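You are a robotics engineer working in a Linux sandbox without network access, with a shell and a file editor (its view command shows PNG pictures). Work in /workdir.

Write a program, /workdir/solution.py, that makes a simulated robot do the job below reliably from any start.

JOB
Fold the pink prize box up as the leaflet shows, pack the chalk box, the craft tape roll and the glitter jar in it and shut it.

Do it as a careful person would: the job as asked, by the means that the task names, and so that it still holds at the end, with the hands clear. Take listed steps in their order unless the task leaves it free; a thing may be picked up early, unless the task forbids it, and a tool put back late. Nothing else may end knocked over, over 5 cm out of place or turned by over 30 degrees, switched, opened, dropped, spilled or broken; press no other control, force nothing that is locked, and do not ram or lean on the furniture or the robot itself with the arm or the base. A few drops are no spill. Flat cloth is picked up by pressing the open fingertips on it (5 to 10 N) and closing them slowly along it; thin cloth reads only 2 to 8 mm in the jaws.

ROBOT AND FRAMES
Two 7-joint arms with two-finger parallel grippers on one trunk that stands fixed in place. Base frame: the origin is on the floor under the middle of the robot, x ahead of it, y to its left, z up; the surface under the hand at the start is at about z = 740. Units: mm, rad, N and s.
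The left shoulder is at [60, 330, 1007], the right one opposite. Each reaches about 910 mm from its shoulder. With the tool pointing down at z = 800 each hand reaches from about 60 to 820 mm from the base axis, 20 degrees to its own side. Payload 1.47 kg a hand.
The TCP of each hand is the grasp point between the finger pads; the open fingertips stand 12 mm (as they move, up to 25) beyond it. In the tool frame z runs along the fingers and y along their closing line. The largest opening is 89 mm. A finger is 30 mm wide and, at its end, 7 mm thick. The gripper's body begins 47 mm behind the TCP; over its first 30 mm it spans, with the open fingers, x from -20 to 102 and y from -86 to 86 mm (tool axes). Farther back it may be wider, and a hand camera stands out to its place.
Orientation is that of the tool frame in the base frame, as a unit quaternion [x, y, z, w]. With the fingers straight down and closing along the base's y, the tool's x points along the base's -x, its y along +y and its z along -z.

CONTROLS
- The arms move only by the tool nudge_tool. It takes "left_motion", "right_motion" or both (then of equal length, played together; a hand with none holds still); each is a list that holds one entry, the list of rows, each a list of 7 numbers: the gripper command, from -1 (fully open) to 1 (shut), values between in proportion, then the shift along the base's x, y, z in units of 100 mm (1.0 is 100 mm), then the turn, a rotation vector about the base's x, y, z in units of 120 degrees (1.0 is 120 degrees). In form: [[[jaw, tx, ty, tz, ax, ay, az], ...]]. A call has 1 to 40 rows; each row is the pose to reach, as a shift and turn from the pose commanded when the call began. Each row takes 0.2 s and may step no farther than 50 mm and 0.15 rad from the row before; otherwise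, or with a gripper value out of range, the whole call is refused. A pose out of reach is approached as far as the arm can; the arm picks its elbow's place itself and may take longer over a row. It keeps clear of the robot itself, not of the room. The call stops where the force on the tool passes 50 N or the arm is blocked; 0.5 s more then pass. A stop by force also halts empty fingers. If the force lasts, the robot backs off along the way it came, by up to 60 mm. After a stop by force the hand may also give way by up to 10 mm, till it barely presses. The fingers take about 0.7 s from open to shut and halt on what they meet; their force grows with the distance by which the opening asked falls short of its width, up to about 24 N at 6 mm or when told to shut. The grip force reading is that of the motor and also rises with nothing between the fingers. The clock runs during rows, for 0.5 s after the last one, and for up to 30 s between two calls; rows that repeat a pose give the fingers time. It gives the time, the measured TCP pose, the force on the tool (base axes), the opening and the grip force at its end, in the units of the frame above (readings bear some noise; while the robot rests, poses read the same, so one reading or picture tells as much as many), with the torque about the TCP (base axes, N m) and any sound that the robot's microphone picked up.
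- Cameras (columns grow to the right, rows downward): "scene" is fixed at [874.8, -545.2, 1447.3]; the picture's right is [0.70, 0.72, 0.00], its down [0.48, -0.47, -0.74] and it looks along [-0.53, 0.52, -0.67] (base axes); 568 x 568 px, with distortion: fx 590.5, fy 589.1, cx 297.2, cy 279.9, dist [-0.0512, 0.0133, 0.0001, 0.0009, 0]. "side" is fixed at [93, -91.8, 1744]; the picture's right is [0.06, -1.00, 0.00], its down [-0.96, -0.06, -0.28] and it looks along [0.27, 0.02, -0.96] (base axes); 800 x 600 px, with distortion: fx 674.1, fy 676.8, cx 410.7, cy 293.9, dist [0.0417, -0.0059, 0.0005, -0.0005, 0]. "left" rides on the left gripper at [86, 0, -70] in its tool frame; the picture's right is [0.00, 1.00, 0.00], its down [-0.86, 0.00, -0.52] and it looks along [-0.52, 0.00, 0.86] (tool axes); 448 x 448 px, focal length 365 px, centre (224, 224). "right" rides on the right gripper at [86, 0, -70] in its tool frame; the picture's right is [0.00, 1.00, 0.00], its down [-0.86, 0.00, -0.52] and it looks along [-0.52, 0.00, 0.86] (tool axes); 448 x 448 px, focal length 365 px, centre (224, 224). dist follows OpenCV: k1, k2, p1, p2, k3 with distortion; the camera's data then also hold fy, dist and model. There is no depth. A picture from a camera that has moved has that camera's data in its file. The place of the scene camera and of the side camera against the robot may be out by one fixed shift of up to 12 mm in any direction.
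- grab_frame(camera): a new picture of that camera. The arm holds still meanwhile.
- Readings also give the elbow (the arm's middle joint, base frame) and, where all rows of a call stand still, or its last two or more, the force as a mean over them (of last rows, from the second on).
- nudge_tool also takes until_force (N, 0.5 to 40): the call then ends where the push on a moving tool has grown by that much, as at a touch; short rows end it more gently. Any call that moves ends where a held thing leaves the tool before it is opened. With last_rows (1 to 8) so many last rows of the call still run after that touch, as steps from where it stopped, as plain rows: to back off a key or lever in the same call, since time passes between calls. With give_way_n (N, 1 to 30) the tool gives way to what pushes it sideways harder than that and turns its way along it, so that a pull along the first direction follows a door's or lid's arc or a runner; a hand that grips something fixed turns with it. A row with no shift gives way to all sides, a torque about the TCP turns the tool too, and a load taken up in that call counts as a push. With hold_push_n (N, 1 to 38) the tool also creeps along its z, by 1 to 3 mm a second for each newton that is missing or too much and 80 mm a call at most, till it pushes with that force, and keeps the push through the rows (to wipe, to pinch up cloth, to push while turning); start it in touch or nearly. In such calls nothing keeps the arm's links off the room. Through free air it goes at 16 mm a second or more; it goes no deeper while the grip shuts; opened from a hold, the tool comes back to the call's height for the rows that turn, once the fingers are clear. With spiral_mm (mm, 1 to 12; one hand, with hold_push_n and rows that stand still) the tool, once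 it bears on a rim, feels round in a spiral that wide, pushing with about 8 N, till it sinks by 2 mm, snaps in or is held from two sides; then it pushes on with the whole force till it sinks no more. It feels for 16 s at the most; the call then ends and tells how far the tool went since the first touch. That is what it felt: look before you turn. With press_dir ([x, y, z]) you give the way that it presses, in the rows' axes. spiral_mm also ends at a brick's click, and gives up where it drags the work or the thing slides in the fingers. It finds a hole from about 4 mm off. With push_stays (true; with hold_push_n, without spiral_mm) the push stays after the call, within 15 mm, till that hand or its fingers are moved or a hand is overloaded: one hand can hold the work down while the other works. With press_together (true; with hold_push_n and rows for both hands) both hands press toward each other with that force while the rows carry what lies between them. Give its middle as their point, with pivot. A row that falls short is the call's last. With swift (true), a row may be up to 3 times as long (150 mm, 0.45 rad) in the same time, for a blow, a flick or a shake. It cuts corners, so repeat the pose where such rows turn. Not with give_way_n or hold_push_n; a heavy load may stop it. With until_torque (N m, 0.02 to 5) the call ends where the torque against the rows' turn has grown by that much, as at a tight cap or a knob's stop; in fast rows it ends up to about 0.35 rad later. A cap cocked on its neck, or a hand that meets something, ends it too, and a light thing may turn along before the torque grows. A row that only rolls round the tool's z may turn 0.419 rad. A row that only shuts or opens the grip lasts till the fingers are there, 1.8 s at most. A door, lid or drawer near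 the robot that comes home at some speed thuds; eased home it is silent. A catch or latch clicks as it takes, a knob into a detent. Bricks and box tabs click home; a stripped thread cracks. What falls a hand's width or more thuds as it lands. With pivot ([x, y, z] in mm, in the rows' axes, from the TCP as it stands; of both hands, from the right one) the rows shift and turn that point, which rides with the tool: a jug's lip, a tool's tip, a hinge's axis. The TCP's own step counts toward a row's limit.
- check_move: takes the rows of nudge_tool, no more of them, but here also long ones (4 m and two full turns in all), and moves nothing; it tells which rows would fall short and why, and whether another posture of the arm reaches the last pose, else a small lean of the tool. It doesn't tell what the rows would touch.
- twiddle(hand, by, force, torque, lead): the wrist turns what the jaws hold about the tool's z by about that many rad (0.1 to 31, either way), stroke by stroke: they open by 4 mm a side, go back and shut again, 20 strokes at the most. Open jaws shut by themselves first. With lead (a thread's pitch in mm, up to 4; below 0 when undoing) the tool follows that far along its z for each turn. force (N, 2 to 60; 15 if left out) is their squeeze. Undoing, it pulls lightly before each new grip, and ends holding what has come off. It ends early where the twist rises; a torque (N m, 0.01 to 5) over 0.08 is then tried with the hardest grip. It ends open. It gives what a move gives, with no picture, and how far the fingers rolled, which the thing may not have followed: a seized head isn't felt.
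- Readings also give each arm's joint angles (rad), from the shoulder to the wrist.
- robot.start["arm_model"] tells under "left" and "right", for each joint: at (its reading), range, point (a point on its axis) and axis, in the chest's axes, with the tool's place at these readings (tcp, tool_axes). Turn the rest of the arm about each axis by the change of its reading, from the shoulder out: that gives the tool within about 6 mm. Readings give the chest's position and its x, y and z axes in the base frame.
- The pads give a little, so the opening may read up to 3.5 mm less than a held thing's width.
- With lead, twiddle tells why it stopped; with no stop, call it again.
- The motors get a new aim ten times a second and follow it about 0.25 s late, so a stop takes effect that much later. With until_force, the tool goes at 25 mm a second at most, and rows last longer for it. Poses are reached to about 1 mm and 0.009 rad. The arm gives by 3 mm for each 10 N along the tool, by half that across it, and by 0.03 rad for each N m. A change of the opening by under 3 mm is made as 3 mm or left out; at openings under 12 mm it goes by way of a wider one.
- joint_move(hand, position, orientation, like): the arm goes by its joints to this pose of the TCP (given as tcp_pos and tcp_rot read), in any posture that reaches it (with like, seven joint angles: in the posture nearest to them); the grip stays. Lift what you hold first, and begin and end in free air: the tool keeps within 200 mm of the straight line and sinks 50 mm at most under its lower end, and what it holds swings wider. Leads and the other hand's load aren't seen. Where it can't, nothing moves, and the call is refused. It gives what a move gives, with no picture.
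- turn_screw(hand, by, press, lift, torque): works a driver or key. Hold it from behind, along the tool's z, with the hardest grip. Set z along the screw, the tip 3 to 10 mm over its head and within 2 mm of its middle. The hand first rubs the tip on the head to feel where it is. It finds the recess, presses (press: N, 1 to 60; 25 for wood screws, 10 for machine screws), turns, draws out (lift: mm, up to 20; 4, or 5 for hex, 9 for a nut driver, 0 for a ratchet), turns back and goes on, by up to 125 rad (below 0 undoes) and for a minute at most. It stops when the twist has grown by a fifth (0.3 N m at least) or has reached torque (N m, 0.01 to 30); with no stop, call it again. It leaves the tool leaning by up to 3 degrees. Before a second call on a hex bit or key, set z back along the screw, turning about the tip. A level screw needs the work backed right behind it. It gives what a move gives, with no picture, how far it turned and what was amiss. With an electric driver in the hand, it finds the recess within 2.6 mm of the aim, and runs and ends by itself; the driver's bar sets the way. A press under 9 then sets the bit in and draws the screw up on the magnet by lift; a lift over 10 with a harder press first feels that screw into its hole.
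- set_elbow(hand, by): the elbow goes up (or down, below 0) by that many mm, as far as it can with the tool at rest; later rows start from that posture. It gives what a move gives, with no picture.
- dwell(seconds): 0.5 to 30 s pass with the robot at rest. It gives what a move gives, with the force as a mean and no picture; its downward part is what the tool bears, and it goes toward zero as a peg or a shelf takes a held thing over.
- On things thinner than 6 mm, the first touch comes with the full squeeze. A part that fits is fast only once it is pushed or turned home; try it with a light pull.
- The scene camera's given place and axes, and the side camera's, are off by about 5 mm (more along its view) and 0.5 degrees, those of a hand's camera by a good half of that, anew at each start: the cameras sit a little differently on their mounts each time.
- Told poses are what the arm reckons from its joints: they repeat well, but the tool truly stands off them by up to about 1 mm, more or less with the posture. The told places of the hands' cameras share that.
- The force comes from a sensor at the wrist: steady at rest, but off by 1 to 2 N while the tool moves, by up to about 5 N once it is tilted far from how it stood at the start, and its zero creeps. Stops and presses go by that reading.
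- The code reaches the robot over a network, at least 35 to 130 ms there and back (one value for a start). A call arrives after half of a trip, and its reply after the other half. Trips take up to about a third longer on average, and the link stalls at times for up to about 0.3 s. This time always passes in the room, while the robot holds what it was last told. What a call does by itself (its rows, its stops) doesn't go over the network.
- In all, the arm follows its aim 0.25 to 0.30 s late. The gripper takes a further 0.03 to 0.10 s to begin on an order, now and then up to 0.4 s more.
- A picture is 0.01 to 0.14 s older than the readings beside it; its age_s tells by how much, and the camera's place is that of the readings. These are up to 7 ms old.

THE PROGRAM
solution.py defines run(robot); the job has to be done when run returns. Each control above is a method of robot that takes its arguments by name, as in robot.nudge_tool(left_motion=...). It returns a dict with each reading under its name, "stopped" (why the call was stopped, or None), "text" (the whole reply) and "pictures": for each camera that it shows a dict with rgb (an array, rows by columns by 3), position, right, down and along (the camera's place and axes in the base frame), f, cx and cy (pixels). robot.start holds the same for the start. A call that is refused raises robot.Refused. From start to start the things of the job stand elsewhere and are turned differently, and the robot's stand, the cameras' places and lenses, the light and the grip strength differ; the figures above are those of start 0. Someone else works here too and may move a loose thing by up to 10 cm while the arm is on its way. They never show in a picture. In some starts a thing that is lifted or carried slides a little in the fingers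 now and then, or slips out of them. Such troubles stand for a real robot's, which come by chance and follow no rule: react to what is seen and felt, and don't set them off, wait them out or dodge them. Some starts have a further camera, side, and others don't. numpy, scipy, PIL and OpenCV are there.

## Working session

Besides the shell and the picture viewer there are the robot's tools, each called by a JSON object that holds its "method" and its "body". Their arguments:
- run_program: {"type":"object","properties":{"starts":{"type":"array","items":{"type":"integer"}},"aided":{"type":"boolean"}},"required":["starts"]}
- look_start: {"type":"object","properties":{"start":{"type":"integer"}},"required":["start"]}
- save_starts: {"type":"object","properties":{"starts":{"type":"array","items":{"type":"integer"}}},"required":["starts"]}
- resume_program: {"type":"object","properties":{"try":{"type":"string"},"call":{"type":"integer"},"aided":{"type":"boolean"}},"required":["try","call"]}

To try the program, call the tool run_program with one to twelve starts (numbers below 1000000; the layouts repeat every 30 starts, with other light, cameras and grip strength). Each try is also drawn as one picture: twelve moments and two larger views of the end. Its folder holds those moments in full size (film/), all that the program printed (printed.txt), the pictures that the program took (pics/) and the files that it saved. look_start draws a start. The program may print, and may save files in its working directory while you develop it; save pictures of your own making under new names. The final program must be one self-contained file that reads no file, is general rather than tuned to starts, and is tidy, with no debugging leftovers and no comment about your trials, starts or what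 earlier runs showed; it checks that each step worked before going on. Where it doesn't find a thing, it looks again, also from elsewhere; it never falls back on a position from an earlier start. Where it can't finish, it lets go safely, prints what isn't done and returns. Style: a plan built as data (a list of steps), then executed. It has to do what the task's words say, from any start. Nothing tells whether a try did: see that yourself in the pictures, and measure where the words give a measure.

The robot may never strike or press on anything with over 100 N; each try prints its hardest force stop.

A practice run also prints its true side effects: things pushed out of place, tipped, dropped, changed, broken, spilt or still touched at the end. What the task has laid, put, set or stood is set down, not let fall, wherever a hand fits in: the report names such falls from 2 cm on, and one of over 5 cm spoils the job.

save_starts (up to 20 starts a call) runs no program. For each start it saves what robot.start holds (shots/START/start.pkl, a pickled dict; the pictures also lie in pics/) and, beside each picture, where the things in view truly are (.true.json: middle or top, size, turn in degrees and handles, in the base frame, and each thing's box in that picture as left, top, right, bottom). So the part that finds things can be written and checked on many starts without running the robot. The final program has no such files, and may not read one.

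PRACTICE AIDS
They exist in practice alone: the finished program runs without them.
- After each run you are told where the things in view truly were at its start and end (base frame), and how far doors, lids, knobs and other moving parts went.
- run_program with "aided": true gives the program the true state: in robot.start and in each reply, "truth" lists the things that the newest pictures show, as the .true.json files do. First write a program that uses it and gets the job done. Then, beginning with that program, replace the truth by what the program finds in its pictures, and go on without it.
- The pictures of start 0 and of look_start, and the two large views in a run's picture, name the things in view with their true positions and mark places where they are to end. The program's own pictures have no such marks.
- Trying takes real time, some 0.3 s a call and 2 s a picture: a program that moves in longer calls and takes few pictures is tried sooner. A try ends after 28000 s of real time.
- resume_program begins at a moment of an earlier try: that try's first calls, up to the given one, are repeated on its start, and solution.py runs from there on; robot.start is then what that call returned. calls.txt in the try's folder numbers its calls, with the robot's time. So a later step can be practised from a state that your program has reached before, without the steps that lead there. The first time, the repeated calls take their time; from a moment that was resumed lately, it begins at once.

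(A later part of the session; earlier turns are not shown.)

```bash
                  *[behind(a) for a in np.linspace(95, top, 7)], step=8)
        arms.dwell(SET_TIME)
        arms.move(hand, *[behind(a) for a in np.linspace(top, 78, 5)[1:]], step=12)
        arms.travel(hand, behind(78, 90))
        job.state[name] = 90
        job.look(hand, side * 45, end * 50, 0, {name: (-30, 120)})
    return 86 - job.state[name]


def side_grip(job, side, h=24, width=0, pitch=0):
    """The right hand astride a side wall, with the tray pitched up about its back crease."""
    v = 44 - (h - 24) * 0.47
    return job.tip(side * 86.5, -72 + v * cosd(pitch) - h * sind(pitch), v * sind(pitch) + h * cosd(pitch),
                   -90, width, (0, -25 - pitch))


def pinch_side(job, side):
    job.arms.reach('right', side_grip(job, side, 100, 36), side_grip(job, side, 24, 36))
    job.arms.move('right', side_grip(job, side, 24, 12), *[side_grip(job, side)] * 3)
    job.posts['right'] = 'pinch'
    job.state[side_name(side)] = 90


def look_at_front(job):
    job.look('left', 0, 75, 0, {'front': (0, 95), 'rim': (0, 100), 'inner': (0, 110)})


def raise_front(job):
    """Tip the tray so that the front lifts off the board, get a finger under it and stand it up."""
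    arms = job.arms

    def fork(v, h, lean, width):
        return job.tip(0, v, h, 0, width, (0, lean))

    def arc(a, width=8, r=72):
        return fork(72 + r * cosd(a), 1.5 + r * sind(a), 90 - a, width)

    job.let_go('left')
    job.let_go('right')
    if job.attempt:
        look_at_front(job)
    else:
        job.look('left', 0, 75, 0)
    if job.state['front'] < 35:
        arms.reach('left', fork(200, 150, 45, 50))
        if abs(job.state['far side'] - 90) > 3:
            pinch_side(job, FAR)
            job.let_go('right')
        pinch_side(job, NEAR)
        arms.move('right', *[side_grip(job, NEAR, pitch=a) for a in (3, 6, 9, 12, 14)])
        arms.reach('left', fork(187, 103, 45, 50))
        arms.move('left', fork(137, 53, 45, 50), step=15)
        shares = np.linspace(0, 1, 7)[1:]
        arms.play({'left': [fork(137 - 14 * k, 53, 45, 50 - 42 * k) for k in shares],
                   'right': [side_grip(job, NEAR, pitch=14 * (1 - k)) for k in shares]})
        arms.move('left', *[arc(a) for a in range(50, 91, 5)], fork(66, 73, -4, 8))
        arms.dwell(8)
        arms.move('left', *[arc(a) for a in range(90, 54, -5)], arc(55, 30), arc(55, 30))
        arms.travel('left', arc(55, 30, 130))
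        job.state['front'] = 50
        job.look('left', 0, 75, 0, {'front': (0, 95)})
        job.play.update(front=3, rim=3, inner=3)
    return 35 - job.state['front']


def on_inner_wall(front, roll, r):
    """The place (v, h) on the inner wall's face, r from its crease, with the rim and it turned by roll."""
    return (np.array([72, 1.5]) + 48 * heading(front)[:2] + 6 * heading(front + roll / 2)[:2]
            + r * heading(front + roll)[:2] + 1.5 * heading(front + roll - 90)[:2])


def roll_inner_wall(job):
    """Push the inner wall over the ears, squeeze it to the front wall and press the tabs home."""
    arms = job.arms

    def pusher(v, h, lean, width=0):
        return job.tip(0, v, h, 0, width, (0, lean), -90)

    def astride(inside, h, outside=75):
        return job.tip(0, (inside + outside) / 2, h, 0, outside - inside)

    if job.posts['right'] != 'pinch':
        look_at_front(job)
        pinch_side(job, NEAR)
    arms.heard = ''
    front, rolled = job.state['front'], job.state['rim'] + job.state['inner']
    if front < 80 or rolled < 150:
        first = max(15, front - 18)
        v, h = on_inner_wall(first, rolled, 30)
        arms.reach('left', pusher(v + 25, h + 50, 40), pusher(v + 6, h + 4, 40))
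        way = []
        for angle, roll, lean in ((50, 5, 40), (65, 25, 30), (80, 40, 15), (91, 55, 8), (91, 75, 8), (91, 90, 8)):
            if angle > first:
                way.append(pusher(*(on_inner_wall(angle, max(roll, rolled), 30) + (3, 0)), lean))
        arms.move('left', *way, step=6)
        v, h = on_inner_wall(91, 90, 28)
        arms.move('left', pusher(v - 3, h, 0), pusher(v - 3, h, 0, 42), pusher(v - 3, h, 8, 42), step=6)
        for roll, lean in ((110, 8), (125, 6)):
            v, h = on_inner_wall(91, roll, 28)
            arms.move('left', pusher(v, h, lean, 75 - v), step=5)
        arms.move('left', astride(43, 32), astride(44, 13), astride(50, 11), astride(56, 9), astride(62, 9),
                  astride(62, 9), step=4)
        arms.move('left', *[job.tip(0, 68.5, 9, 0)] * 4)
        arms.move('left', *[job.tip(0, 68.5, 12, 0, 30)] * 3)
        arms.travel('left', job.tip(0, 69, 80, 0, 30))
    arms.reach('left', job.tip(0, 68, 80, 0), job.tip(0, 68, 62, 0))
    if arms.touch('left', job.tip(0, 68, 42, 0), 5, step=2):
        arms.push('left', 13, DOWNWARD)
        arms.push('left', 20, DOWNWARD)
    arms.rise('left', 40)
    job.state.update(front=89.5, rim=93, inner=87)
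    job.look('left', 0, 50, 0, {'front': (30, 95)})
    if job.state['front'] < 84:
        look_at_front(job)
        return 1
    if 'click' not in arms.heard and not job.attempt:
        return 1
    job.state.update(front=89.5, rim=93, inner=87)
    job.state.update(dict.fromkeys([*map(side_name, (NEAR, FAR)), ear_name(NEAR, FRONT), ear_name(FAR, FRONT)], 90))
    job.play = {ear_name(side, BACK): 2 for side in (NEAR, FAR)}
    return 0


E
cat > dev/src/6_lid.py <<'E'
def front_grip(job, h=22, width=0, pitch=0, shift=(0, 0)):
    """The left hand astride the front wall, with the tray pitched up about its front edge."""
    return job.tip(shift[0], shift[1] + 73.5 - 4.5 * cosd(pitch) + h * sind(pitch), 4.5 * sind(pitch) + h * cosd(pitch),
                   0, width, (0, pitch))


def pinch_front(job):
    job.arms.reach('left', front_grip(job, 100, 36), front_grip(job, 22, 36))
    job.arms.move('left', front_grip(job, 22, 16), *[front_grip(job)] * 3)
    job.posts['left'] = 'pinch'


def look_at_lid(job, ranges):
    job.look('left', 0, 0, 90, ranges, height=210)


def draw_tray_in(job):
    """Slide the tray toward the left arm, as far as the items allow, so that both hands reach its lid."""
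    job.let_go('right')
    job.park('right')
    across = float(np.clip(450 - job.state['x'], -25, 25))
    along = max(0.0, -90 - job.state['y'])
    if along > 15:
        job.arms.travel('left', job.tip(0, 190, 170, -90, OPEN))
        job.view('left')
    for item, sighting in job.sightings.items():
        u, v, _ = job.to_box(footprint(item, sighting.centre, sighting.yaw)).T
        if (abs(u - across / 2) < 110).any() and v.min() > 0:
            along = max(0.0, min(along, v.min() - 105))
    job.look('left', 0, 50, 0)
    pinch_front(job)
    job.arms.move('left', front_grip(job, 22.5, shift=(across, along)), step=15)
    job.state['x'], job.state['y'], _ = job.to_base([across, along, 0])
    job.let_go('left')
    job.look('left', 0, 50, 0)
    return 0


def raise_back(job):
    """Tip the tray so that the lid lifts off the board, get a finger under its flap and stand it up."""
    arms = job.arms

    def under(a, r):
        return job.tip(0, -72 - r * cosd(a) - 1.5 * sind(a), 1.5 + r * sind(a) - 1.5 * cosd(a), 0, 50, (0, -45), -90)

    if job.attempt:
        look_at_lid(job, {'back': (0, 70)})
    if job.state['back'] < 25:
        arms.reach('right', under(25, 280))
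        pinch_front(job)
        arms.move('left', *[front_grip(job, pitch=a) for a in (3, 6, 9, 12)])
        arms.reach('right', under(12, 270), under(3, 238))
        arms.move('right', under(3, 200), step=20)
        shares = np.linspace(0, 1, 5)[1:]
        arms.play({'left': [front_grip(job, pitch=12 * (1 - k)) for k in shares],
                   'right': [under(3 + 10 * k, 196) for k in shares]})
        arms.move('right', *[under(a, 192) for a in range(20, 101, 10)], step=15)
        arms.dwell(SET_TIME)
        arms.move('right', *[under(a, 192) for a in (85, 75, 65, 55, 45, 35, 28)], step=30)
        arms.travel('right', under(28, 280))
        job.let_go('left')
        job.state['back'] = 40
        look_at_lid(job, {'back': (0, 70)})
        job.play.update(back=3, lid=2)
    return 25 - job.state['back']


def look_down_on_lid(job, u, ranges=None):
    job.look('right', u, -255, -90, ranges, height=150)


def lay_lid_down(job):
    """Rock the box over onto its lid and hold the lid down, so that its wings and flap lie on the board."""
    arms = job.arms
    if job.posts['left'] == 'lid':
        return

    def on_lid(a):
        return job.tip(0, -72 - 88 * cosd(a) + 7 * sind(a), 7 + 88 * sind(a), 90, 0, (0, 20))

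    job.park('right')
    look_at_lid(job, {'floor': (0, 60), 'back': (0, 70)} if job.attempt else None)
    if job.state['floor'] < 15:
        arms.reach('left', job.tip(0, 40, 130, 90, 0, (0, 20)), on_lid(85))
        arms.move('left', *[on_lid(a) for a in range(70, 9, -10)], step=12)
        job.bear_on('left', job.tip(0, -160, -6, 90, 0, (0, 20)), 28)
        job.state['x'], job.state['y'], _ = job.to_base([0, -16, 0])
        job.state.update(floor=job.state['back'], back=0.0, lid=0.0)
    else:
        arms.reach('left', job.tip(0, -120, 190, 90, 0, (0, 20)), job.tip(0, -144, 25, 90, 0, (0, 20)))
        job.bear_on('left', job.tip(0, -144, -6, 90, 0, (0, 20)), 28)
    job.posts['left'] = 'lid'
    job.play = {**{name: spread for name, spread in job.play.items() if name not in ('back', 'lid')}, 'floor': 3}


def fold_wing(job, side):
    name = wing_name(side)
    lay_lid_down(job)
    look_down_on_lid(job, side * 50, {name: (0, 115)} if job.attempt else None)
    if job.state[name] < 89:
        fold_flat(job, name, WING, np.array([side * 81.5, -208]), overfold(job, name, 155, 93))
        job.state[name] = 93
        look_down_on_lid(job, side * 50, {name: (0, 115)})
        job.play[name] = 2
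    return 89 - job.state[name]


def fold_flap(job):
    """The flap is left short of square: its spring against the front wall is what keeps the lid shut."""
    lay_lid_down(job)
    look_down_on_lid(job, 0, {'flap': (0, 100)} if job.attempt else None)
    if job.state['flap'] < 55:
        fold_flat(job, 'flap', FLAP, np.array([0, -252.5]), overfold(job, 'flap', 108, 64))
        job.state['flap'] = 64
        look_down_on_lid(job, 0, {'flap': (0, 100)})
        job.play['flap'] = 2
    return 55 - job.state['flap']


def set_tray_down(job):
    """Rock the box back onto its floor by its rim."""
    arms = job.arms

    def on_rim(a):
        return job.tip(0, -72 + 153 * cosd(a + 19.3), 4 + 153 * sind(a + 19.3), 90)

    job.park('right')
    if job.posts['left'] == 'lid':
        job.posts['left'] = None
        arms.rise('left', 30)
        arms.travel('left', job.tip(0, -150, 190, 90, 0, (0, 20)))
    job.play.update(back=3, lid=2)
    look_at_lid(job, {'floor': (0, 60), 'back': (0, 70)})
    rock = job.state['floor']
    if rock > 5:
        arms.reach('left', on_rim(rock + 6) + np.r_[0, 0, 30, 0, 0, 0, 0], on_rim(rock + 4))
        arms.move('left', *[on_rim(a) for a in np.linspace(rock, 0, 7)], step=10)
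        arms.dwell(2)
        arms.travel('left', job.tip(0, 80, 100, 90))
        job.state['x'], job.state['y'], _ = job.to_base([0, 16, 0])
        job.state.update(floor=0.0, back=rock + job.state['back'])
        job.play.pop('floor')
        look_at_lid(job, {'back': (0, 70), 'floor': (0, 60)})
        job.play['floor'] = 3
    if job.state['floor'] <= 5:
        job.state['floor'] = 0.0
        job.play.pop('floor')
    return job.state['floor']


def shut_lid(job):
    """The right hand swings the lid over while the left tucks the flap in behind the front wall."""
    arms = job.arms

    def on_lid(back, lid, r, off, lean=40):
        down = heading(180 - back - lid)
        v, h = (-72, 1.5) + (48 * heading(180 - back) + r * down + off * heading(270 - back - lid))[:2]
        return job.tip(0, v, h, 0, 0, (0, -lean))

    def swing(back, lid):
        return on_lid(back, lid, np.interp(lid, (0, 20, 30, 40, 48, 52), (115, 105, 95, 80, 60, 45)),
                      np.interp(lid, (0, 40, 55, 80, 90), (5, 4, 0.5, 0.5, 1.5)), np.interp(lid, (20, 30), (45, 40)))

    def on_flap(lid, flap, r, lean=45, width=50):
        v, h = (-72, 49.5) + (133 * heading(90 - lid) + r * heading(90 - lid - flap) + 1.5 * heading(180 - lid - flap))[:2]
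        return job.tip(0, v, h, 0, width, (0, lean), 90)

    def on_rim(h):
        return job.tip(0, 76, h, 90, 40, (0, 25))

    look_at_lid(job, {'back': (10, 95), 'lid': (-5, 100)} if job.attempt else {'back': (10, 70)})
    back, lid = job.state['back'], max(0.0, job.state['lid'])
    if back + lid < 165:
        arms.raise_elbow('right')
        arms.reach('left', on_rim(100), on_rim(62))
        job.bear_on('left', on_rim(40), 14)
        job.posts['left'] = 'rim'
        first = max(8, back - 16)
        arms.reach('right', on_lid(first, 0, 215, 5, 45), swing(first, lid))
        arms.move('right', *[swing(a, lid) for a in np.linspace(first, 90, 8)], step=20)
        arms.move('right', *[swing(90, a) for a in (10, 20, 30, 40, 48, 52) if a > lid], swing(90, 52), step=10)
        job.posts['left'] = None
        arms.rise('left', 14)
        arms.reach('left', job.tip(0, 150, 90, 90, 40, (0, 25)), job.tip(0, 130, 130, 0, 50, (0, 45)))
        arms.move('right', swing(90, 56), swing(90, 60), step=5)
        arms.reach('left', on_flap(60, 30, 26), on_flap(60, 50, 26), step=15)
        arms.move('left', *[on_flap(60, a, 26) for a in (65, 75, 85, 95, 104)], step=5)
        angles = np.linspace(60, 79, 9)
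        arms.play({'left': [on_flap(a, 103, *(np.interp(a, (63, 79), pair) for pair in ((26, 17), (45, 21), (50, 40))))
                            for a in angles],
                   'right': [swing(90, a) for a in angles]})
        away = turn_matrix((0, 0, 1), job.state['yaw'])
        arms.travel('left', *[shifted(arms.told['left'], away @ shift) for shift in ((0, 8, 6), (0, 60, 70))], step=8)
        arms.move('right', swing(90, 85), swing(90, 90), step=3)
    else:
        arms.reach('right', job.tip(0, -60, 120, 0, 0, (0, -40)), job.tip(0, -27, 72, 0, 0, (0, -40)))
        arms.touch('right', swing(90, 90), 5)
    arms.push('right', 12, DOWNWARD)
    arms.dwell(SET_TIME)
    arms.rise('right', 80)
    job.park('right')
    arms.dwell(5)
    job.state.update({'back': 88, 'lid': 93, 'flap': 86})
    job.look('left', 20, 0, 0, {'back': (30, 95), 'lid': (20, 100)}, height=190)
    return 174 - job.state['back'] - job.state['lid']


E
cat > dev/src/7_pack.py <<'E'
Grasp = namedtuple('Grasp', 'camera width')
LOOKOUTS = ((0, 190), (-110, 200), (110, 200), (0, 340), (-130, 350), (130, 350), (0, 30), (-150, 30), (150, 30))


def choose_grasp(job, item, sighting):
    """The way of taking the item that leaves the fingers most room, with the camera off the far side."""
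    centre = job.to_box(sighting.centre)
    edge = np.linspace(-1, 1, 18)
    walls = [(86 * a, 70 * b) for k in edge for a, b in ((k, 1), (k, -1), (1, k), (-1, k))]
    others = [job.to_box(footprint(other, seen.centre, seen.yaw))[:, :2]
              for other, seen in job.sightings.items() if other != item]
    around = np.vstack([walls, *others, *((a + b) / 2 for a, b in ((o, np.roll(o, 1, axis=0)) for o in others))])
    if item.round:
        grasps = [Grasp(camera, item.width) for camera in range(-180, 91, 15)]
    else:
        along = sighting.yaw - job.state['yaw']
        grasps = [Grasp(along + 90 * k, item.length if k % 2 else item.width) for k in range(-3, 3)
                  if -195 <= along + 90 * k <= 105]

    def merit(grasp):
        a, b = abs((around - centre[:2]) @ np.array([heading(grasp.camera)[:2], heading(grasp.camera + 90)[:2]]).T).T
        room = np.hypot(np.maximum(a - 16, 0), np.maximum(b - grasp.width / 2 - 21, 0)).min()
        far_out = max(0, centre[0] + 102 * cosd(grasp.camera) - 190)
        return min(room, 12) - 0.15 * far_out - 0.3 * (grasp.width - item.width) - 0.005 * abs(grasp.camera)

    return max(grasps, key=merit)


def look_at_item(job, item, u, v, camera, height):
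    """A fresh sighting of the item, from nearly straight over this place."""
    job.arms.travel('left', job.tip(*((u, v) - 0.3 * height * heading(camera)[:2]), height, camera, OPEN))
    sighting = find_item(job.view('left'), item, job.state['z'])
    if sighting:
        job.sightings[item] = sighting
    return sighting


def seek(job, item):
    """Look where the item was last seen, else all round, until it is seen from close by."""
    lookouts = iter(LOOKOUTS)
    for _ in range(len(LOOKOUTS) + 4):
        last = job.sightings.pop(item, None)
        if last:
            u, v, _ = job.to_box(last.centre)
            sighting = look_at_item(job, item, u, v, choose_grasp(job, item, last).camera, 120)
            if sighting and np.linalg.norm(sighting.centre - last.centre) < 30:
                return sighting
        else:
            place = next(lookouts, None)
            if place is None:
                break
            look_at_item(job, item, *place, -90, 200)
    raise Trouble(f'the {item.name} is nowhere to be seen')


def off_berth(job, item, sighting):
    """By how much the item lies too far from its place in the box."""
    return np.linalg.norm(job.to_box(sighting.centre)[:2] - item.berth[:2]) - 9


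def pack(job, item):
    arms = job.arms
    job.park('right')
    look_at_lid(job, None)
    sighting = seek(job, item)
    if off_berth(job, item, sighting) <= 0:
        return 0
    grasp = choose_grasp(job, item, sighting)
    u, v, _ = job.to_box(sighting.centre)
    inside = abs(u) < 86 and abs(v) < 70
    low = 3 + CARD * inside
    wide, firm = grasp.width + 16, grasp.width - 3

    arms.reach('left', job.tip(u, v, 70, grasp.camera, wide), job.tip(u, v, 55 if inside else 35, grasp.camera, wide))
    if arms.touch('left', job.tip(u, v, low, grasp.camera, wide), 6, step=5):
        arms.rise('left', 70)
        return 99
    arms.move('left', *[job.tip(u, v, low, grasp.camera, firm)] * 5)
    job.posts['left'] = 'item'

    berth_u, berth_v, lie = item.berth
    camera = lie + (90 if grasp.width > item.width else 0)
    camera = min((camera - 180 * k for k in (0, 1, 2) if camera - 180 * k <= 105), key=lambda c: abs(c - grasp.camera))
    way = [job.tip(u, v, 34, grasp.camera, firm)]
    if not inside:
        gate = (berth_u, 125) if v > 100 else (u, v)
        way += [job.tip(*gate, 34, camera if v > 100 else grasp.camera, firm), job.tip(*gate, 62, camera, firm),
                job.tip(berth_u, 25, 62, camera, firm)]
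    arms.travel('left', *way, job.tip(berth_u, berth_v, 34, camera, firm), step=25)
    arms.touch('left', job.tip(berth_u, berth_v, 3.5, camera, firm), 3, step=4)
    job.posts['left'] = None
    arms.set_width('left', grasp.width + 12)
    arms.rise('left', 75)
    sighting = look_at_item(job, item, berth_u, berth_v, camera, 120)
    return off_berth(job, item, sighting) if sighting else 99


E
cat > dev/src/8_plan.py <<'E'
# ---------------------------------------------------------------------------------------------------
# The plan. A step is tried again while it misses; after its last attempt a miss up to grace will do.

Step = namedtuple('Step', 'words action details grace')
ATTEMPTS = 4

PLAN = [
    Step('find the blank', find_blank, (), 0),
    Step('fold the near side up', fold_side, (NEAR,), 4),
    Step('fold the far side up', fold_side, (FAR,), 4),
    Step('fold the far back ear in', fold_ear, (FAR, BACK, 'right', (0, 85, 60, 25)), 4),
    Step('fold the near back ear in', fold_ear, (NEAR, BACK, 'right', (0, 85, 60, 25)), 4),
    Step('fold the far front ear in', fold_ear, (FAR, FRONT, 'right', (-30, 146, 50, 20)), 8),
    Step('fold the near front ear in', fold_ear, (NEAR, FRONT, 'left', (0, -110, 60, -25)), 8),
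    Step('fold the front wall up', raise_front, (), 10),
    Step('roll the inner wall over and lock it', roll_inner_wall, (), 0),
    Step('bring the tray within reach of both hands', draw_tray_in, (), 0),
    Step('fold the back wall up', raise_back, (), 5),
    Step('fold the near wing in', fold_wing, (NEAR,), 3),
    Step('fold the far wing in', fold_wing, (FAR,), 3),
    Step('fold the flap in', fold_flap, (), 10),
    Step('set the box on its floor', set_tray_down, (), 0),
    *(Step(f'pack the {item.name}', pack, (item,), 12) for item in ITEMS),
    Step('shut the lid', shut_lid, (), 0),
]


def carry_out(job, step):
    """Gives whether the step is done."""
    miss, shaken = np.inf, False
    for job.attempt in range(ATTEMPTS):
        try:
            if shaken:
                job.stand_clear()
                if step.action is not find_blank:
                    job.refit()
            miss, shaken = step.action(job, *step.details), False
        except (Trouble, job.robot.Refused) as trouble:
            print(f'{step.words}: {trouble}')
            miss, shaken = np.inf, True
        if miss <= 0:
            break
    return miss <= step.grace


def run(robot):
    job = Job(robot)
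    left_to_do = list(PLAN)
    while left_to_do and carry_out(job, left_to_do[0]):
        left_to_do.pop(0)
    try:
        job.stand_clear()
    except (Trouble, robot.Refused) as trouble:
        print(f'moving the hands clear: {trouble}')
    print('Not done: ' + '; '.join(step.words for step in left_to_do) if left_to_do else 'The box is packed and shut.')
E
cat > dev/src/spy.py <<'E'


# ======================= dev spy =======================
import pickle, inspect, time as _time, traceback
_log = open('log.txt', 'w')
_real_print = print
def log(*a):
    _log.write(' '.join(str(x) for x in a) + '\n'); _log.flush()
def print(*a):
    log('!!', *a); _real_print(*a)
_STD = ('stops so far', 't:', 'left_', 'right_', 'chest', 'left joints', 'right joints')
S = {'true': None, 'calls': 0, 'job': None, 'shown': {}, 'items': {}, 'pics': 0}
def _f(v, k=0): return '(' + ','.join(f'{x:.{k}f}' for x in v) + ')'
def _take(res):
    tr = res.get('truth')
    if tr:
        S['true'] = true_state(tr, S['true'])
        for t in tr:
            if t['name'] in [i.name for i in ITEMS]: S['items'][t['name']] = t
def _changes():
    T = S['true']
    if not T or 'x' not in T: return ''
    o = {SHORT[n]: f'{T[n] + 0.01:.0f}'.replace('-0', '0') for n in SHORT}
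    o['~'] = '%.0f,%.0f,%.1f' % (T['x'], T['y'], round(T['yaw'] * 2) / 2)
    for n, t in S['items'].items(): o[n[:2]] = '%d,%d,%d,t%d' % (*t['centre'], t['tilt'])
    out = ' '.join(f'{k}={v}' for k, v in o.items() if v != S['shown'].get(k, '0'))
    S['shown'].update(o)
    return out
class Spy:
    def __init__(s, robot):
        s.r = robot; s.start = robot.start; s.Refused = robot.Refused; _take(robot.start)
    def __getattr__(s, name):
        def call(**kw):
            res = getattr(s.r, name)(**kw)
            S['calls'] += 1; _take(res); job = S['job']
            if name == 'grab_frame':
                S['pic'] = res['pictures'][kw['camera']]
                return res
            fr = [f for f in inspect.stack()[1:9] if f.function not in ('play', 'move', 'travel', 'reach', 'call', '<dictcomp>', '<listcomp>')]
            where = ' '.join(f'{f.function[:9]}:{f.lineno}' for f in fr[:2][::-1] if f.function not in ('carry_out', 'run', 'act'))
            extra = [l[:(50 if 'held thing' in l else 260)] for l in res['text'].split('\n') if not l.startswith(_STD) and 'as much as was asked' not in l]
            hs = [h for h in HANDS if h + '_motion' in kw or kw.get('hand') == h]
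            parts = []
            for h in hs:
                R = Rotation.from_quat(res[h + '_tcp_rot']); w = res[h + '_gripper_width']
                tip = job.to_box(np.array(res[h + '_tcp_pos']) + R.apply([0, 0, tip_reach(w)]))
                g = res[h + '_grip_force']
                parts.append(f"{h[0]}{_f(tip, 1)} F{_f(res[h + '_contact_force'])} w{w:.0f}" + (f' g{g:.0f}' if g > 3 else '') + (f" el{res[h + '_elbow'][2]:.0f}" if res[h + '_elbow'][2] < 1180 else ''))
            log(f"#{S['calls']} {where}", *parts, '|', _changes(), *extra)
            return res
        return call
_view, _look = Job.view, Job.look
def _spy_view(job, camera):
    v = _view(job, camera)
    S['pics'] += 1
    n = f"v_{S['calls']:03d}_{camera}"
    pickle.dump({'pic': S['pic'], 'res': {k: x for k, x in job.arms.reading.items() if k not in ('pictures', 'arm_model')}, 'true': S['true'], 'items': dict(S['items']), 'state': dict(job.state), 'play': dict(job.play), 'gains': job.gains[camera], 'mount': job.mounts[camera], 'ranges': S.get('ranges')}, open(n + '.pkl', 'wb'))
    S['view'] = v
    return v
def _report(job, ranges):
    T, st = S['true'], job.state
    if T and 'x' in T:
        log(f"   look#{S['calls']} err{_f([st[k] - T[k] for k in ('x', 'y', 'yaw')], 1)} a{agreement([S['view']], st):.2f}", *[f'{SHORT[n]}={st[n]:.0f}/{T[n]:.0f}' for n in SHORT if n in (ranges or {}) or abs(st[n] - T[n]) > 2.5])
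    else:
        log(f"   look#{S['calls']} at{_f([st[k] for k in ('x', 'y', 'yaw')], 1)} a{agreement([S['view']], st):.2f}", *[f'{SHORT[n]}={st[n]:.0f}' for n in SHORT if n in (ranges or {})])
def _spy_look(job, hand, u, v, camera, ranges=None, height=160):
    S['ranges'] = ranges
    try:
        _look(job, hand, u, v, camera, ranges, height)
    except Trouble:
        log('   look failed')
        if not (USE_TRUTH and S['true']): raise
    finally:
        S['ranges'] = None
    _report(job, ranges)
    if USE_TRUTH and S['true']:
        job.state.update({k: x for k, x in S['true'].items() if k != 'z'})
Job.view, Job.look = _spy_view, _spy_look
_init = Job.__init__
def _spy_init(job, robot):
    _init(job, robot); S['job'] = job
    if RESUME:
        for k, x in RESUME['job'].items(): setattr(job, k, x)
        job.sightings = {i: Sighting(*RESUME['seen'][i.name]) for i in ITEMS if i.name in RESUME['seen']}
        job.arms.told = RESUME['told']; S['calls'] = RESUME['calls']; S['true'] = RESUME['true']
        del PLAN[:RESUME['step']]
Job.__init__ = _spy_init
_ALL = list(PLAN)
def _wrap(step):
    def act(job, *a):
        if job.attempt == 0:
            d = {'job': {k: getattr(job, k) for k in ('gains', 'mounts', 'state', 'play', 'posts', 'overfold')}, 'seen': {i.name: tuple(s) for i, s in job.sightings.items()}, 'told': job.arms.told, 'calls': S['calls'], 'true': S['true'], 'step': _ALL.index(step)}
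            pickle.dump(d, open(f'at_{_ALL.index(step):02d}.pkl', 'wb'))
            if _ALL.index(step) >= STOP_AT: raise SystemExit
        log(f"== {_ALL.index(step)} {step.words} try {job.attempt} call {S['calls']} t={job.arms.reading['t']:.0f}")
        m = step.action(job, *a)
        if _ALL.index(step) == 0:
            _report(job, None); log('   z', round(job.state['z'], 1), *[_f(job.mounts[h], 2) for h in HANDS])
        log(f'   -> miss {m:.1f}')
        return m
    return step._replace(action=act)
PLAN[:] = [_wrap(s) for s in PLAN]
find_blank = PLAN[0].action
_run = run
def run(robot):
    try: _run(Spy(robot))
    except SystemExit: pass
    except Exception:
        log(traceback.format_exc()); raise
    log('END', _changes(), S['calls'], 'calls', S['pics'], 'pics')
E
cat > dev/build.py <<'E'
"""build.py [spy] [truth] [stop=N] [from=RUN:STEP] [attempts=N]"""
import sys,glob,pickle,base64
a=sys.argv[1:]; opt=dict(x.split('=') for x in a if '=' in x)
s=''.join(open(f).read() for f in sorted(glob.glob('/workdir/dev/src/[0-9]*.py')))
if 'spy' in a:
    res='None'
    if 'from' in opt:
        r,k=opt['from'].split(':'); f=glob.glob(f'/workdir/runs/{int(r):03d}_*/at_{int(k):02d}.pkl')[0]
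        raw=open(f,'rb').read(); print('resume',f.split('/')[-2],'call',pickle.loads(raw)['calls'])
        res='__import__("pickle").loads(__import__("base64").b64decode(%r))'%base64.b64encode(raw)
    s+='\n\n'+open('/workdir/dev/src/truth.py').read()+f"USE_TRUTH={'truth' in a}\nSTOP_AT={opt.get('stop',99)}\nRESUME={res}\nATTEMPTS={opt.get('attempts','ATTEMPTS')}\n"+open('/workdir/dev/src/spy.py').read()
open('/workdir/solution.py','w').write(s); compile(s,'solution.py','exec'); print(len(s.split('\n')),'lines')
E
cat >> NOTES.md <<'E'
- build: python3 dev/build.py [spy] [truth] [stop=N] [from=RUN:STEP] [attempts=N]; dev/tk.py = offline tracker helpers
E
python3 dev/build.py spy truth stop=7 attempts=2; python3 -m pyflakes solution.py 2>&1 | head; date
```

```text
1458 lines
python3.13: No module named pyflakes
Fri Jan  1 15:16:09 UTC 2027
```

{"method": "run_program", "body": {"starts": [1], "aided": true}}

```text
start 1: the program ran to its end; ended at 340 s after 167 calls; force stops 0; side effects: prize lid is still touched; picture: runs/031_start1/film.png
truly, at the start (base frame, mm): pink prize box middle [523.0, -214.0, 749.0], turned 176.0 degrees; chalk box middle [562.0, 198.0, 758.0], turned 138.0 degrees; pink prize box inside top [523.0, -216.0, 751.0], turned 176.0 degrees; craft tape roll middle [613.0, 76.0, 758.0], turned 156.0 degrees; glitter jar middle [350.0, 37.0, 760.0], turned -173.0 degrees; pink prize box right side middle [413.0, -207.0, 749.0], turned to 0.0 degrees (shut 90.0, open 0.0); pink prize box right back ear middle [407.0, -302.0, 749.0], turned to 0.0 degrees (shut 90.0, open 0.0); pink prize box inner wall middle [533.0, -64.0, 749.0], turned to 0.0 degrees (shut 90.0, open 0.0); pink prize box right front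 ear middle [419.0, -110.0, 749.0], turned to -0.0 degrees (shut 90.0, open 0.0); pink prize box wall top middle [531.0, -91.0, 749.0], turned to -0.0 degrees (shut 90.0, open 0.0); pink prize box back wall middle [517.0, -310.0, 749.0], turned to -0.0 degrees (shut 90.0, open 0.0); project board middle [510.0, -155.0, 744.0], turned -90.0 degrees; pink prize box front wall middle [530.0, -119.0, 749.0], turned to -0.0 degrees (shut 90.0, open 0.0); pink prize box right lid wing middle [411.0, -396.0, 749.0], turned to 0.0 degrees (shut 90.0, open 0.0); pink prize box lid middle [511.0, -400.0, 749.0], turned to 0.0 degrees (shut 90.0, open 0.0); pink prize box left side middle [634.0, -221.0, 749.0], turned to 0.0 degrees (shut 90.0, open 0.0)
truly, at the end (base frame, mm): pink prize box middle [535.0, -218.0, 749.0], turned 176.0 degrees; chalk box middle [565.0, 197.0, 758.0], turned 138.0 degrees; pink prize box inside top [535.0, -220.0, 751.0], turned 176.0 degrees; craft tape roll middle [616.0, 75.0, 758.0], turned 156.0 degrees; glitter jar middle [353.0, 36.0, 760.0], turned -173.0 degrees; pink prize box back wall middle [529.0, -314.0, 749.0], turned to -0.0 degrees (shut 90.0, open 0.0); pink prize box lid middle [523.0, -404.0, 749.0], turned to 0.1 degrees (shut 90.0, open 0.0); pink prize box left back ear middle [593.0, -292.0, 777.0], turned to 87.2 degrees (shut 90.0, open 0.0); pink prize box right back ear middle [468.0, -284.0, 777.0], turned to 87.8 degrees (shut 90.0, open 0.0); pink prize box left lid wing middle [623.0, -413.0, 750.0], turned to 0.1 degrees (shut 90.0, open 0.0); pink prize box right lid wing middle [423.0, -401.0, 750.0], turned to 0.2 degrees (shut 90.0, open 0.0); pink prize box right front ear middle [479.0, -146.0, 777.0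], turned to 89.2 degrees (shut 90.0, open 0.0); pink prize box left side middle [624.0, -224.0, 773.0], turned to 83.0 degrees (shut 90.0, open 0.0); pink prize box right side middle [445.0, -213.0, 773.0], turned to 82.9 degrees (shut 90.0, open 0.0); pink prize box lid flap middle [518.0, -490.0, 749.0], turned to 0.0 degrees (shut 90.0, open 0.0); project board middle [513.0, -156.0, 744.0], turned -90.0 degrees
truly, parts that move: pink prize box right side turns from 90 (shut) to 0 (open) degrees: 0 at the start, 0 to 145.7 on the way, 82.9 at the end; pink prize box right back ear turns from 90 (shut) to 0 (open) degrees: 0 at the start, -26.8 to 147.6 on the way, 87.8 at the end; pink prize box inner wall turns from 90 (shut) to 0 (open) degrees: 0 at the start, 0 to 0.1 on the way, 0.1 at the end; pink prize box right front ear turns from 90 (shut) to 0 (open) degrees: -0 at the start, -26.8 to 150.7 on the way, 89.2 at the end; pink prize box wall top turns from 90 (shut) to 0 (open) degrees: -0 at the start, -0 to 0.2 on the way, -0 at the end; pink prize box back wall turns from 90 (shut) to 0 (open) degrees: -0 at the start, -0.2 to -0 on the way, -0 at the end; pink prize box front wall turns from 90 (shut) to 0 (open) degrees: -0 at the start, -0.1 to 0.1 on the way, 0 at the end; pink prize box right lid wing turns from 90 (shut) to 0 (open) degrees: 0 at the start, 0 to 0.2 on the way, 0.2 at the end
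```

```bash
cd /workdir; cut -c1-175 runs/031_start1/log.txt | head -120
```

```text
== 0 find the blank try 0 call 0 t=0
#5 find_blan:711 l(-0.3,110.1,189.5) F(-0,-0,0) w89 r(-0.6,-189.8,189.8) F(0,-0,0) w89 | ~=523,-214,-4.0 ch=562,198,758,t0 cr=613,76,758,t0 gl=350,37,760,t0
#8 find_blan:711 l(0.1,110.1,189.8) F(0,0,0) w89 r(0.1,-190.6,190.2) F(0,0,0) w89 | 
#11 find_blan:711 l(0.0,109.8,100.4) F(0,-0,0) w89 r(-0.0,-190.1,99.8) F(0,0,0) w89 | 
#14 find_blan:711 l(-0.3,110.3,149.2) F(0,0,-0) w89 r(0.5,-190.0,150.0) F(-0,0,-0) w89 | 
#17 find_blan:715 l(0.3,29.3,21.8) F(-0,0,0) w0 g22 el1114 | 
#18 find_blan:716 touch:560 l(-0.0,29.7,2.4) F(0,0,1) w0 g22 el1106 | 
#19 find_blan:719 l(-0.0,30.6,160.2) F(0,0,0) w89 el1140 | 
   look#20 err(-0.4,0.2,0.0) a0.88
   z 747.8 (0.00,0.00,0.00,0.00,0.00,0.00) (0.00,0.00,0.00,0.00,0.00,0.00)
   -> miss 0.0
== 0 find the blank try 1 call 20 t=22
#21 find_blan:702 l(-103.2,448.3,258.9) F(-0,0,-0) w89 r(-70.1,-31.1,259.4) F(-0,-0,0) w89 | 
#26 find_blan:711 l(1.1,110.7,189.7) F(0,1,0) w89 r(0.7,-190.2,189.9) F(0,0,0) w89 | 
#29 find_blan:711 l(0.5,109.9,189.1) F(0,0,0) w89 r(0.3,-190.5,189.5) F(-0,-0,0) w89 | 
#32 find_blan:711 l(0.1,110.0,100.2) F(0,0,1) w89 r(1.1,-189.2,99.5) F(0,0,0) w89 | 
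#35 find_blan:711 l(-0.2,110.4,149.3) F(-0,0,0) w89 r(0.5,-189.9,150.1) F(0,0,0) w89 | 
#38 find_blan:715 l(-0.1,29.8,21.7) F(-1,0,1) w0 g19 el1095 | 
#39 find_blan:716 touch:560 l(-0.1,29.4,2.5) F(-0,0,1) w0 g22 el1085 | 
#40 find_blan:719 l(0.3,31.2,159.5) F(-0,-0,-0) w89 el1124 | 
   look#41 err(-0.4,0.3,0.0) a0.89
   z 747.7 (-2.28,0.62,4.46,0.17,-0.23,0.03) (2.49,-1.81,1.84,0.23,0.07,-0.10)
   -> miss -0.0
== 1 fold the near side up try 0 call 41 t=49
#42 fold_side:790 hold:655 l(-0.6,45.8,59.9) F(-0,0,0) w30 | 
#43 bear_on:641 touch:560 l(0.3,44.7,9.1) F(-0,0,0) w30 el1163 | 
#44 bear_on:645 push:564 l(1.6,44.1,8.6) F(-7,7,26) w32 g5 el1163 | 
#45 _spy_look:1416 look:631 r(-69.2,-15.4,160.8) F(0,0,0) w89 | ~=523,-214,-3.5
   look#46 err(-0.9,0.5,-0.0) a0.86
#47 fold_side:793 fold_flat:762 r(-108.2,8.6,82.2) F(0,0,0) w70 | 
#48 fold_side:793 fold_flat:764 r(-106.6,10.4,9.6) F(0,0,0) w70 | 
#49 fold_flat:765 touch:560 r(-107.3,10.1,2.6) F(-0,0,1) w70 | ~=524,-214,-4.0
#50 fold_side:793 fold_flat:767 r(-100.3,10.0,2.4) F(0,-1,2) w70 | 
#51 prise:754 push:564 r(-97.8,10.3,1.7) F(-13,0,5) w73 g8 | 
#52 prise:757 push:564 r(-18.4,10.8,31.6) F(-7,1,-1) w70 | ~=527,-215,-3.5
#53 fold_side:793 fold_flat:769 r(-110.0,9.4,38.4) F(-0,-0,1) w70 | 
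#54 fold_side:793 fold_flat:773 r(-100.1,10.4,7.5) F(-0,0,0) w70 | 
#55 prise:754 push:564 r(-87.4,10.2,8.1) F(-0,0,0) w70 | 
#56 prise:757 push:564 r(-42.8,11.0,27.5) F(-0,0,0) w70 | ~=527,-215,-3.0
#57 fold_side:793 fold_flat:776 r(-24.8,10.4,38.0) F(-0,0,0) w70 | ~=527,-215,-3.5
#58 fold_side:793 fold_flat:780 r(-36.7,-12.1,24.4) F(-0,-0,0) w36 | 
#59 fold_flat:782 dwell:575 | ~=527,-216,-3.5 cr=614,76,758,t0 gl=351,37,760,t0
#60 fold_side:793 fold_flat:784 r(-83.8,-12.5,37.5) F(-0,0,0) w36 | ch=563,198,758,t0
#61 fold_side:793 fold_flat:785 r(-88.3,-12.6,81.4) F(-0,-0,0) w36 | 
#62 _spy_look:1416 look:631 r(-70.2,-15.9,160.1) F(-0,0,0) w89 | 
   look#63 err(-0.2,-1.2,0.3) a0.83 bN=-38/0 SN=16/0 fN=-6/0
   -> miss 86.0
== 1 fold the near side up try 1 call 63 t=103
#64 _spy_look:1416 look:631 r(-69.8,-14.7,160.3) F(-0,0,0) w89 | 
   look#65 err(-0.8,0.2,0.1) a0.86 SN=1/0
#66 fold_side:793 fold_flat:762 r(-108.7,9.8,82.2) F(-0,0,0) w70 | ~=528,-216,-3.5
#67 fold_side:793 fold_flat:764 r(-108.3,10.4,9.3) F(-0,0,-0) w70 | 
#68 fold_flat:765 touch:560 r(-107.8,10.9,2.4) F(-0,0,0) w70 | 
#69 fold_side:793 fold_flat:767 r(-100.3,8.9,2.2) F(-0,-1,2) w70 | 
#70 prise:754 push:564 r(-97.8,8.8,1.7) F(-13,1,5) w73 g8 | 
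#71 prise:757 push:564 r(-85.4,8.7,33.0) F(-10,0,4) w72 g6 | SN=41
#72 fold_side:793 fold_flat:769 r(-107.0,10.0,38.3) F(-0,0,0) w70 | SN=15
#73 fold_side:793 fold_flat:773 r(-99.6,10.3,7.4) F(-0,0,0) w70 | 
#74 prise:754 push:564 r(-95.2,10.3,6.3) F(-8,0,2) w72 g5 | 
#75 prise:757 push:564 r(-85.5,10.3,26.1) F(-7,0,1) w71 g4 | SN=41 ~=529,-216,-3.5
#76 fold_side:793 fold_flat:776 r(-66.7,10.5,37.7) F(-4,1,2) w71 | SN=69
#77 fold_side:793 fold_flat:780 r(-36.4,-11.6,27.7) F(-6,0,8) w38 g4 | bN=-10 SN=140 fN=-10 ~=529,-216,-3.0
#78 fold_flat:781 insist:572 r(-35.3,-11.7,25.9) F(-5,-0,11) w37 | bN=-18 SN=143 fN=-18
#79 fold_flat:781 insist:572 r(-35.4,-11.8,25.7) F(-3,-0,10) w37 | bN=-21 SN=144 fN=-21
#80 fold_flat:781 insist:572 r(-37.7,-11.7,24.0) F(-4,0,10) w37 g3 | bN=-23 SN=145 fN=-23
#81 fold_flat:782 dwell:575 | bN=-27 SN=146 fN=-27 gl=351,36,760,t0
#82 fold_side:793 fold_flat:784 r(-80.6,-11.6,39.3) F(-0,-0,0) w36 | bN=-12 SN=87 fN=-12 ~=529,-216,-3.5
#83 fold_side:793 fold_flat:785 r(-84.7,-11.6,82.7) F(-0,-0,0) w36 | 
#84 _spy_look:1416 look:631 r(-70.9,-15.5,159.4) F(-0,-0,0) w88 | 
#86 _spy_look:1416 look:631 r(-70.1,-14.8,209.8) F(0,0,0) w88 | 
   look#87 err(-0.9,-0.7,0.1) a0.93 bN=-13/-12 SN=88/87 fN=9/-12
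   -> miss -0.7
== 2 fold the far side up try 0 call 87 t=149
#88 _spy_look:1416 look:631 r(70.1,-14.8,160.5) F(-0,0,0) w88 | 
   look#89 err(0.3,1.2,-0.2) a0.90
#90 fold_side:793 fold_flat:762 r(109.0,9.7,82.0) F(0,-0,0) w70 | 
#91 fold_side:793 fold_flat:764 r(107.2,9.9,9.5) F(-0,0,1) w70 el1164 | 
#92 fold_flat:765 touch:560 r(107.6,9.9,2.8) F(-0,-0,1) w70 el1161 | 
#93 fold_side:793 fold_flat:767 r(101.3,9.9,2.8) F(1,-0,2) w70 el1164 | 
#94 prise:754 push:564 r(97.4,9.6,5.3) F(12,1,-0) w72 g6 el1169 | SF=4
#95 prise:757 push:564 r(80.9,9.4,38.2) F(8,0,4) w71 g5 | SF=49
#96 fold_side:793 fold_flat:769 r(107.3,10.8,31.7) F(0,0,0) w70 el1156 | SF=20
#97 fold_side:793 fold_flat:773 r(99.8,9.8,8.1) F(-0,0,0) w70 el1154 | 
#98 prise:754 push:564 r(92.7,10.0,11.6) F(6,2,2) w71 g3 el1161 | SF=24
#99 prise:757 push:564 r(79.5,10.1,29.8) F(5,2,0) w70 el1177 | SF=52
#100 fold_side:793 fold_flat:776 r(59.7,10.0,39.9) F(3,1,-0) w70 | SF=79
#101 fold_side:793 fold_flat:780 r(39.0,-12.9,28.6) F(4,-0,7) w37 | bF=-5 SF=137 fF=-5
#102 fold_flat:781 insist:572 r(37.7,-12.8,25.8) F(3,-2,11) w37 | bF=-13 SF=141 fF=-13
#103 fold_flat:781 insist:572 r(38.3,-12.8,24.6) F(4,-3,11) w38 | bF=-18 SF=143 fF=-18
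#104 fold_flat:782 dwell:575 | bF=-28 SF=146 fF=-28 ~=528,-216,-3.5 gl=351,37,760,t0
#105 fold_side:793 fold_flat:784 r(80.4,-12.4,36.0) F(0,0,0) w36 | bF=-13 SF=87 fF=-13
#106 fold_side:793 fold_flat:785 r(85.6,-12.7,80.5) F(0,0,0) w36 | 
#107 _spy_look:1416 look:631 r(69.3,-14.8,159.3) F(0,0,0) w89 | gl=351,36,760,t0
   look#108 err(6.4,-2.8,2.0) a0.66 bF=-7/-13 SF=96/87 fF=5/-13
   -> miss -0.9
== 3 fold the far back ear in try 0 call 108 t=194
#109 let_go:666 rise:553 l(-7.6,48.5,63.0) F(-0,0,0) w29 |  stopped in row 3 (left hand): the held thing left 
#110 let_go:666 rise:553 l(-4.3,45.9,94.0) F(-0,0,0) w29 | 
#111 fold_ear:819 hold:655 l(-0.6,84.6,59.3) F(-1,-0,0) w60 | 
#112 bear_on:641 touch:560 l(0.3,84.6,9.4) F(-1,0,1) w60 el1176 | 
#113 bear_on:645 push:564 l(1.6,84.4,8.5) F(-9,5,29) w62 g11 el1174 | ~=529,-216,-3.5
#114 _spy_look:1416 look:631 r(54.2,-59.6,159.2) F(-0,0,0) w89 el1168 | 
   look#115 err(0.4,1.3,-0.0) a0.95 bF=-12/-13
#116 fold_ear:824 r(98.7,-105.7,21.6) F(0,0,0) w64 el1112 | ch=563,197,758,t0
#117 fold_ear:825 r(87.6,-106.5,22.1) F(0,0,0) w5 el1118 | bF=0 SF=88
#118 fold_ear:826 r(49.0,-68.8,21.9) F(-0,-0,0) w5 el1166 | bF=87 cr=614,75,758,t0
#119 fold_ear:828 r(49.8,-18.5,16.3) F(-1,-0,0) w30 el1136 | bF=147 SF=81 ~=529,-217,-3.5
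#120 fold_ear:830 dwell:575 | ~=530,-217,-3.5
#121 fold_ear:831 r(31.2,-64.3,16.1) F(0,0,0) w30 el1143 | bF=87
#122 fold_ear:832 r(31.3,-64.6,93.2) F(0,0,0) w30 el1168 | 
#123 _spy_look:1416 look:631 r(44.9,-50.9,159.3) F(0,0,0) w89 | 
   look#124 err(-0.5,2.4,0.1) a0.90 bF=87/87
   -> miss -1.2
== 4 fold the near back ear in try 0 call 124 t=234
#125 _spy_look:1416 look:631 r(-55.2,-59.5,160.0) F(0,0,0) w89 | ch=564,197,758,t0 cr=615,75,758,t0 gl=352,36,760,t0
   look#126 err(-0.7,1.8,0.2) a0.90 bN=-12/-12
#127 fold_ear:824 r(-98.4,-105.8,22.0) F(0,0,0) w64 | 
#128 fold_ear:825 r(-87.7,-106.2,22.0) F(-0,0,0) w6 | bN=-1
#129 fold_ear:826 r(-48.9,-67.3,22.5) F(0,-0,1) w6 | bN=88 SN=88
#130 fold_ear:828 r(-49.5,-17.8,16.8) F(0,-0,1) w30 | bN=147 SN=82 ~=531,-217,-3.5
```

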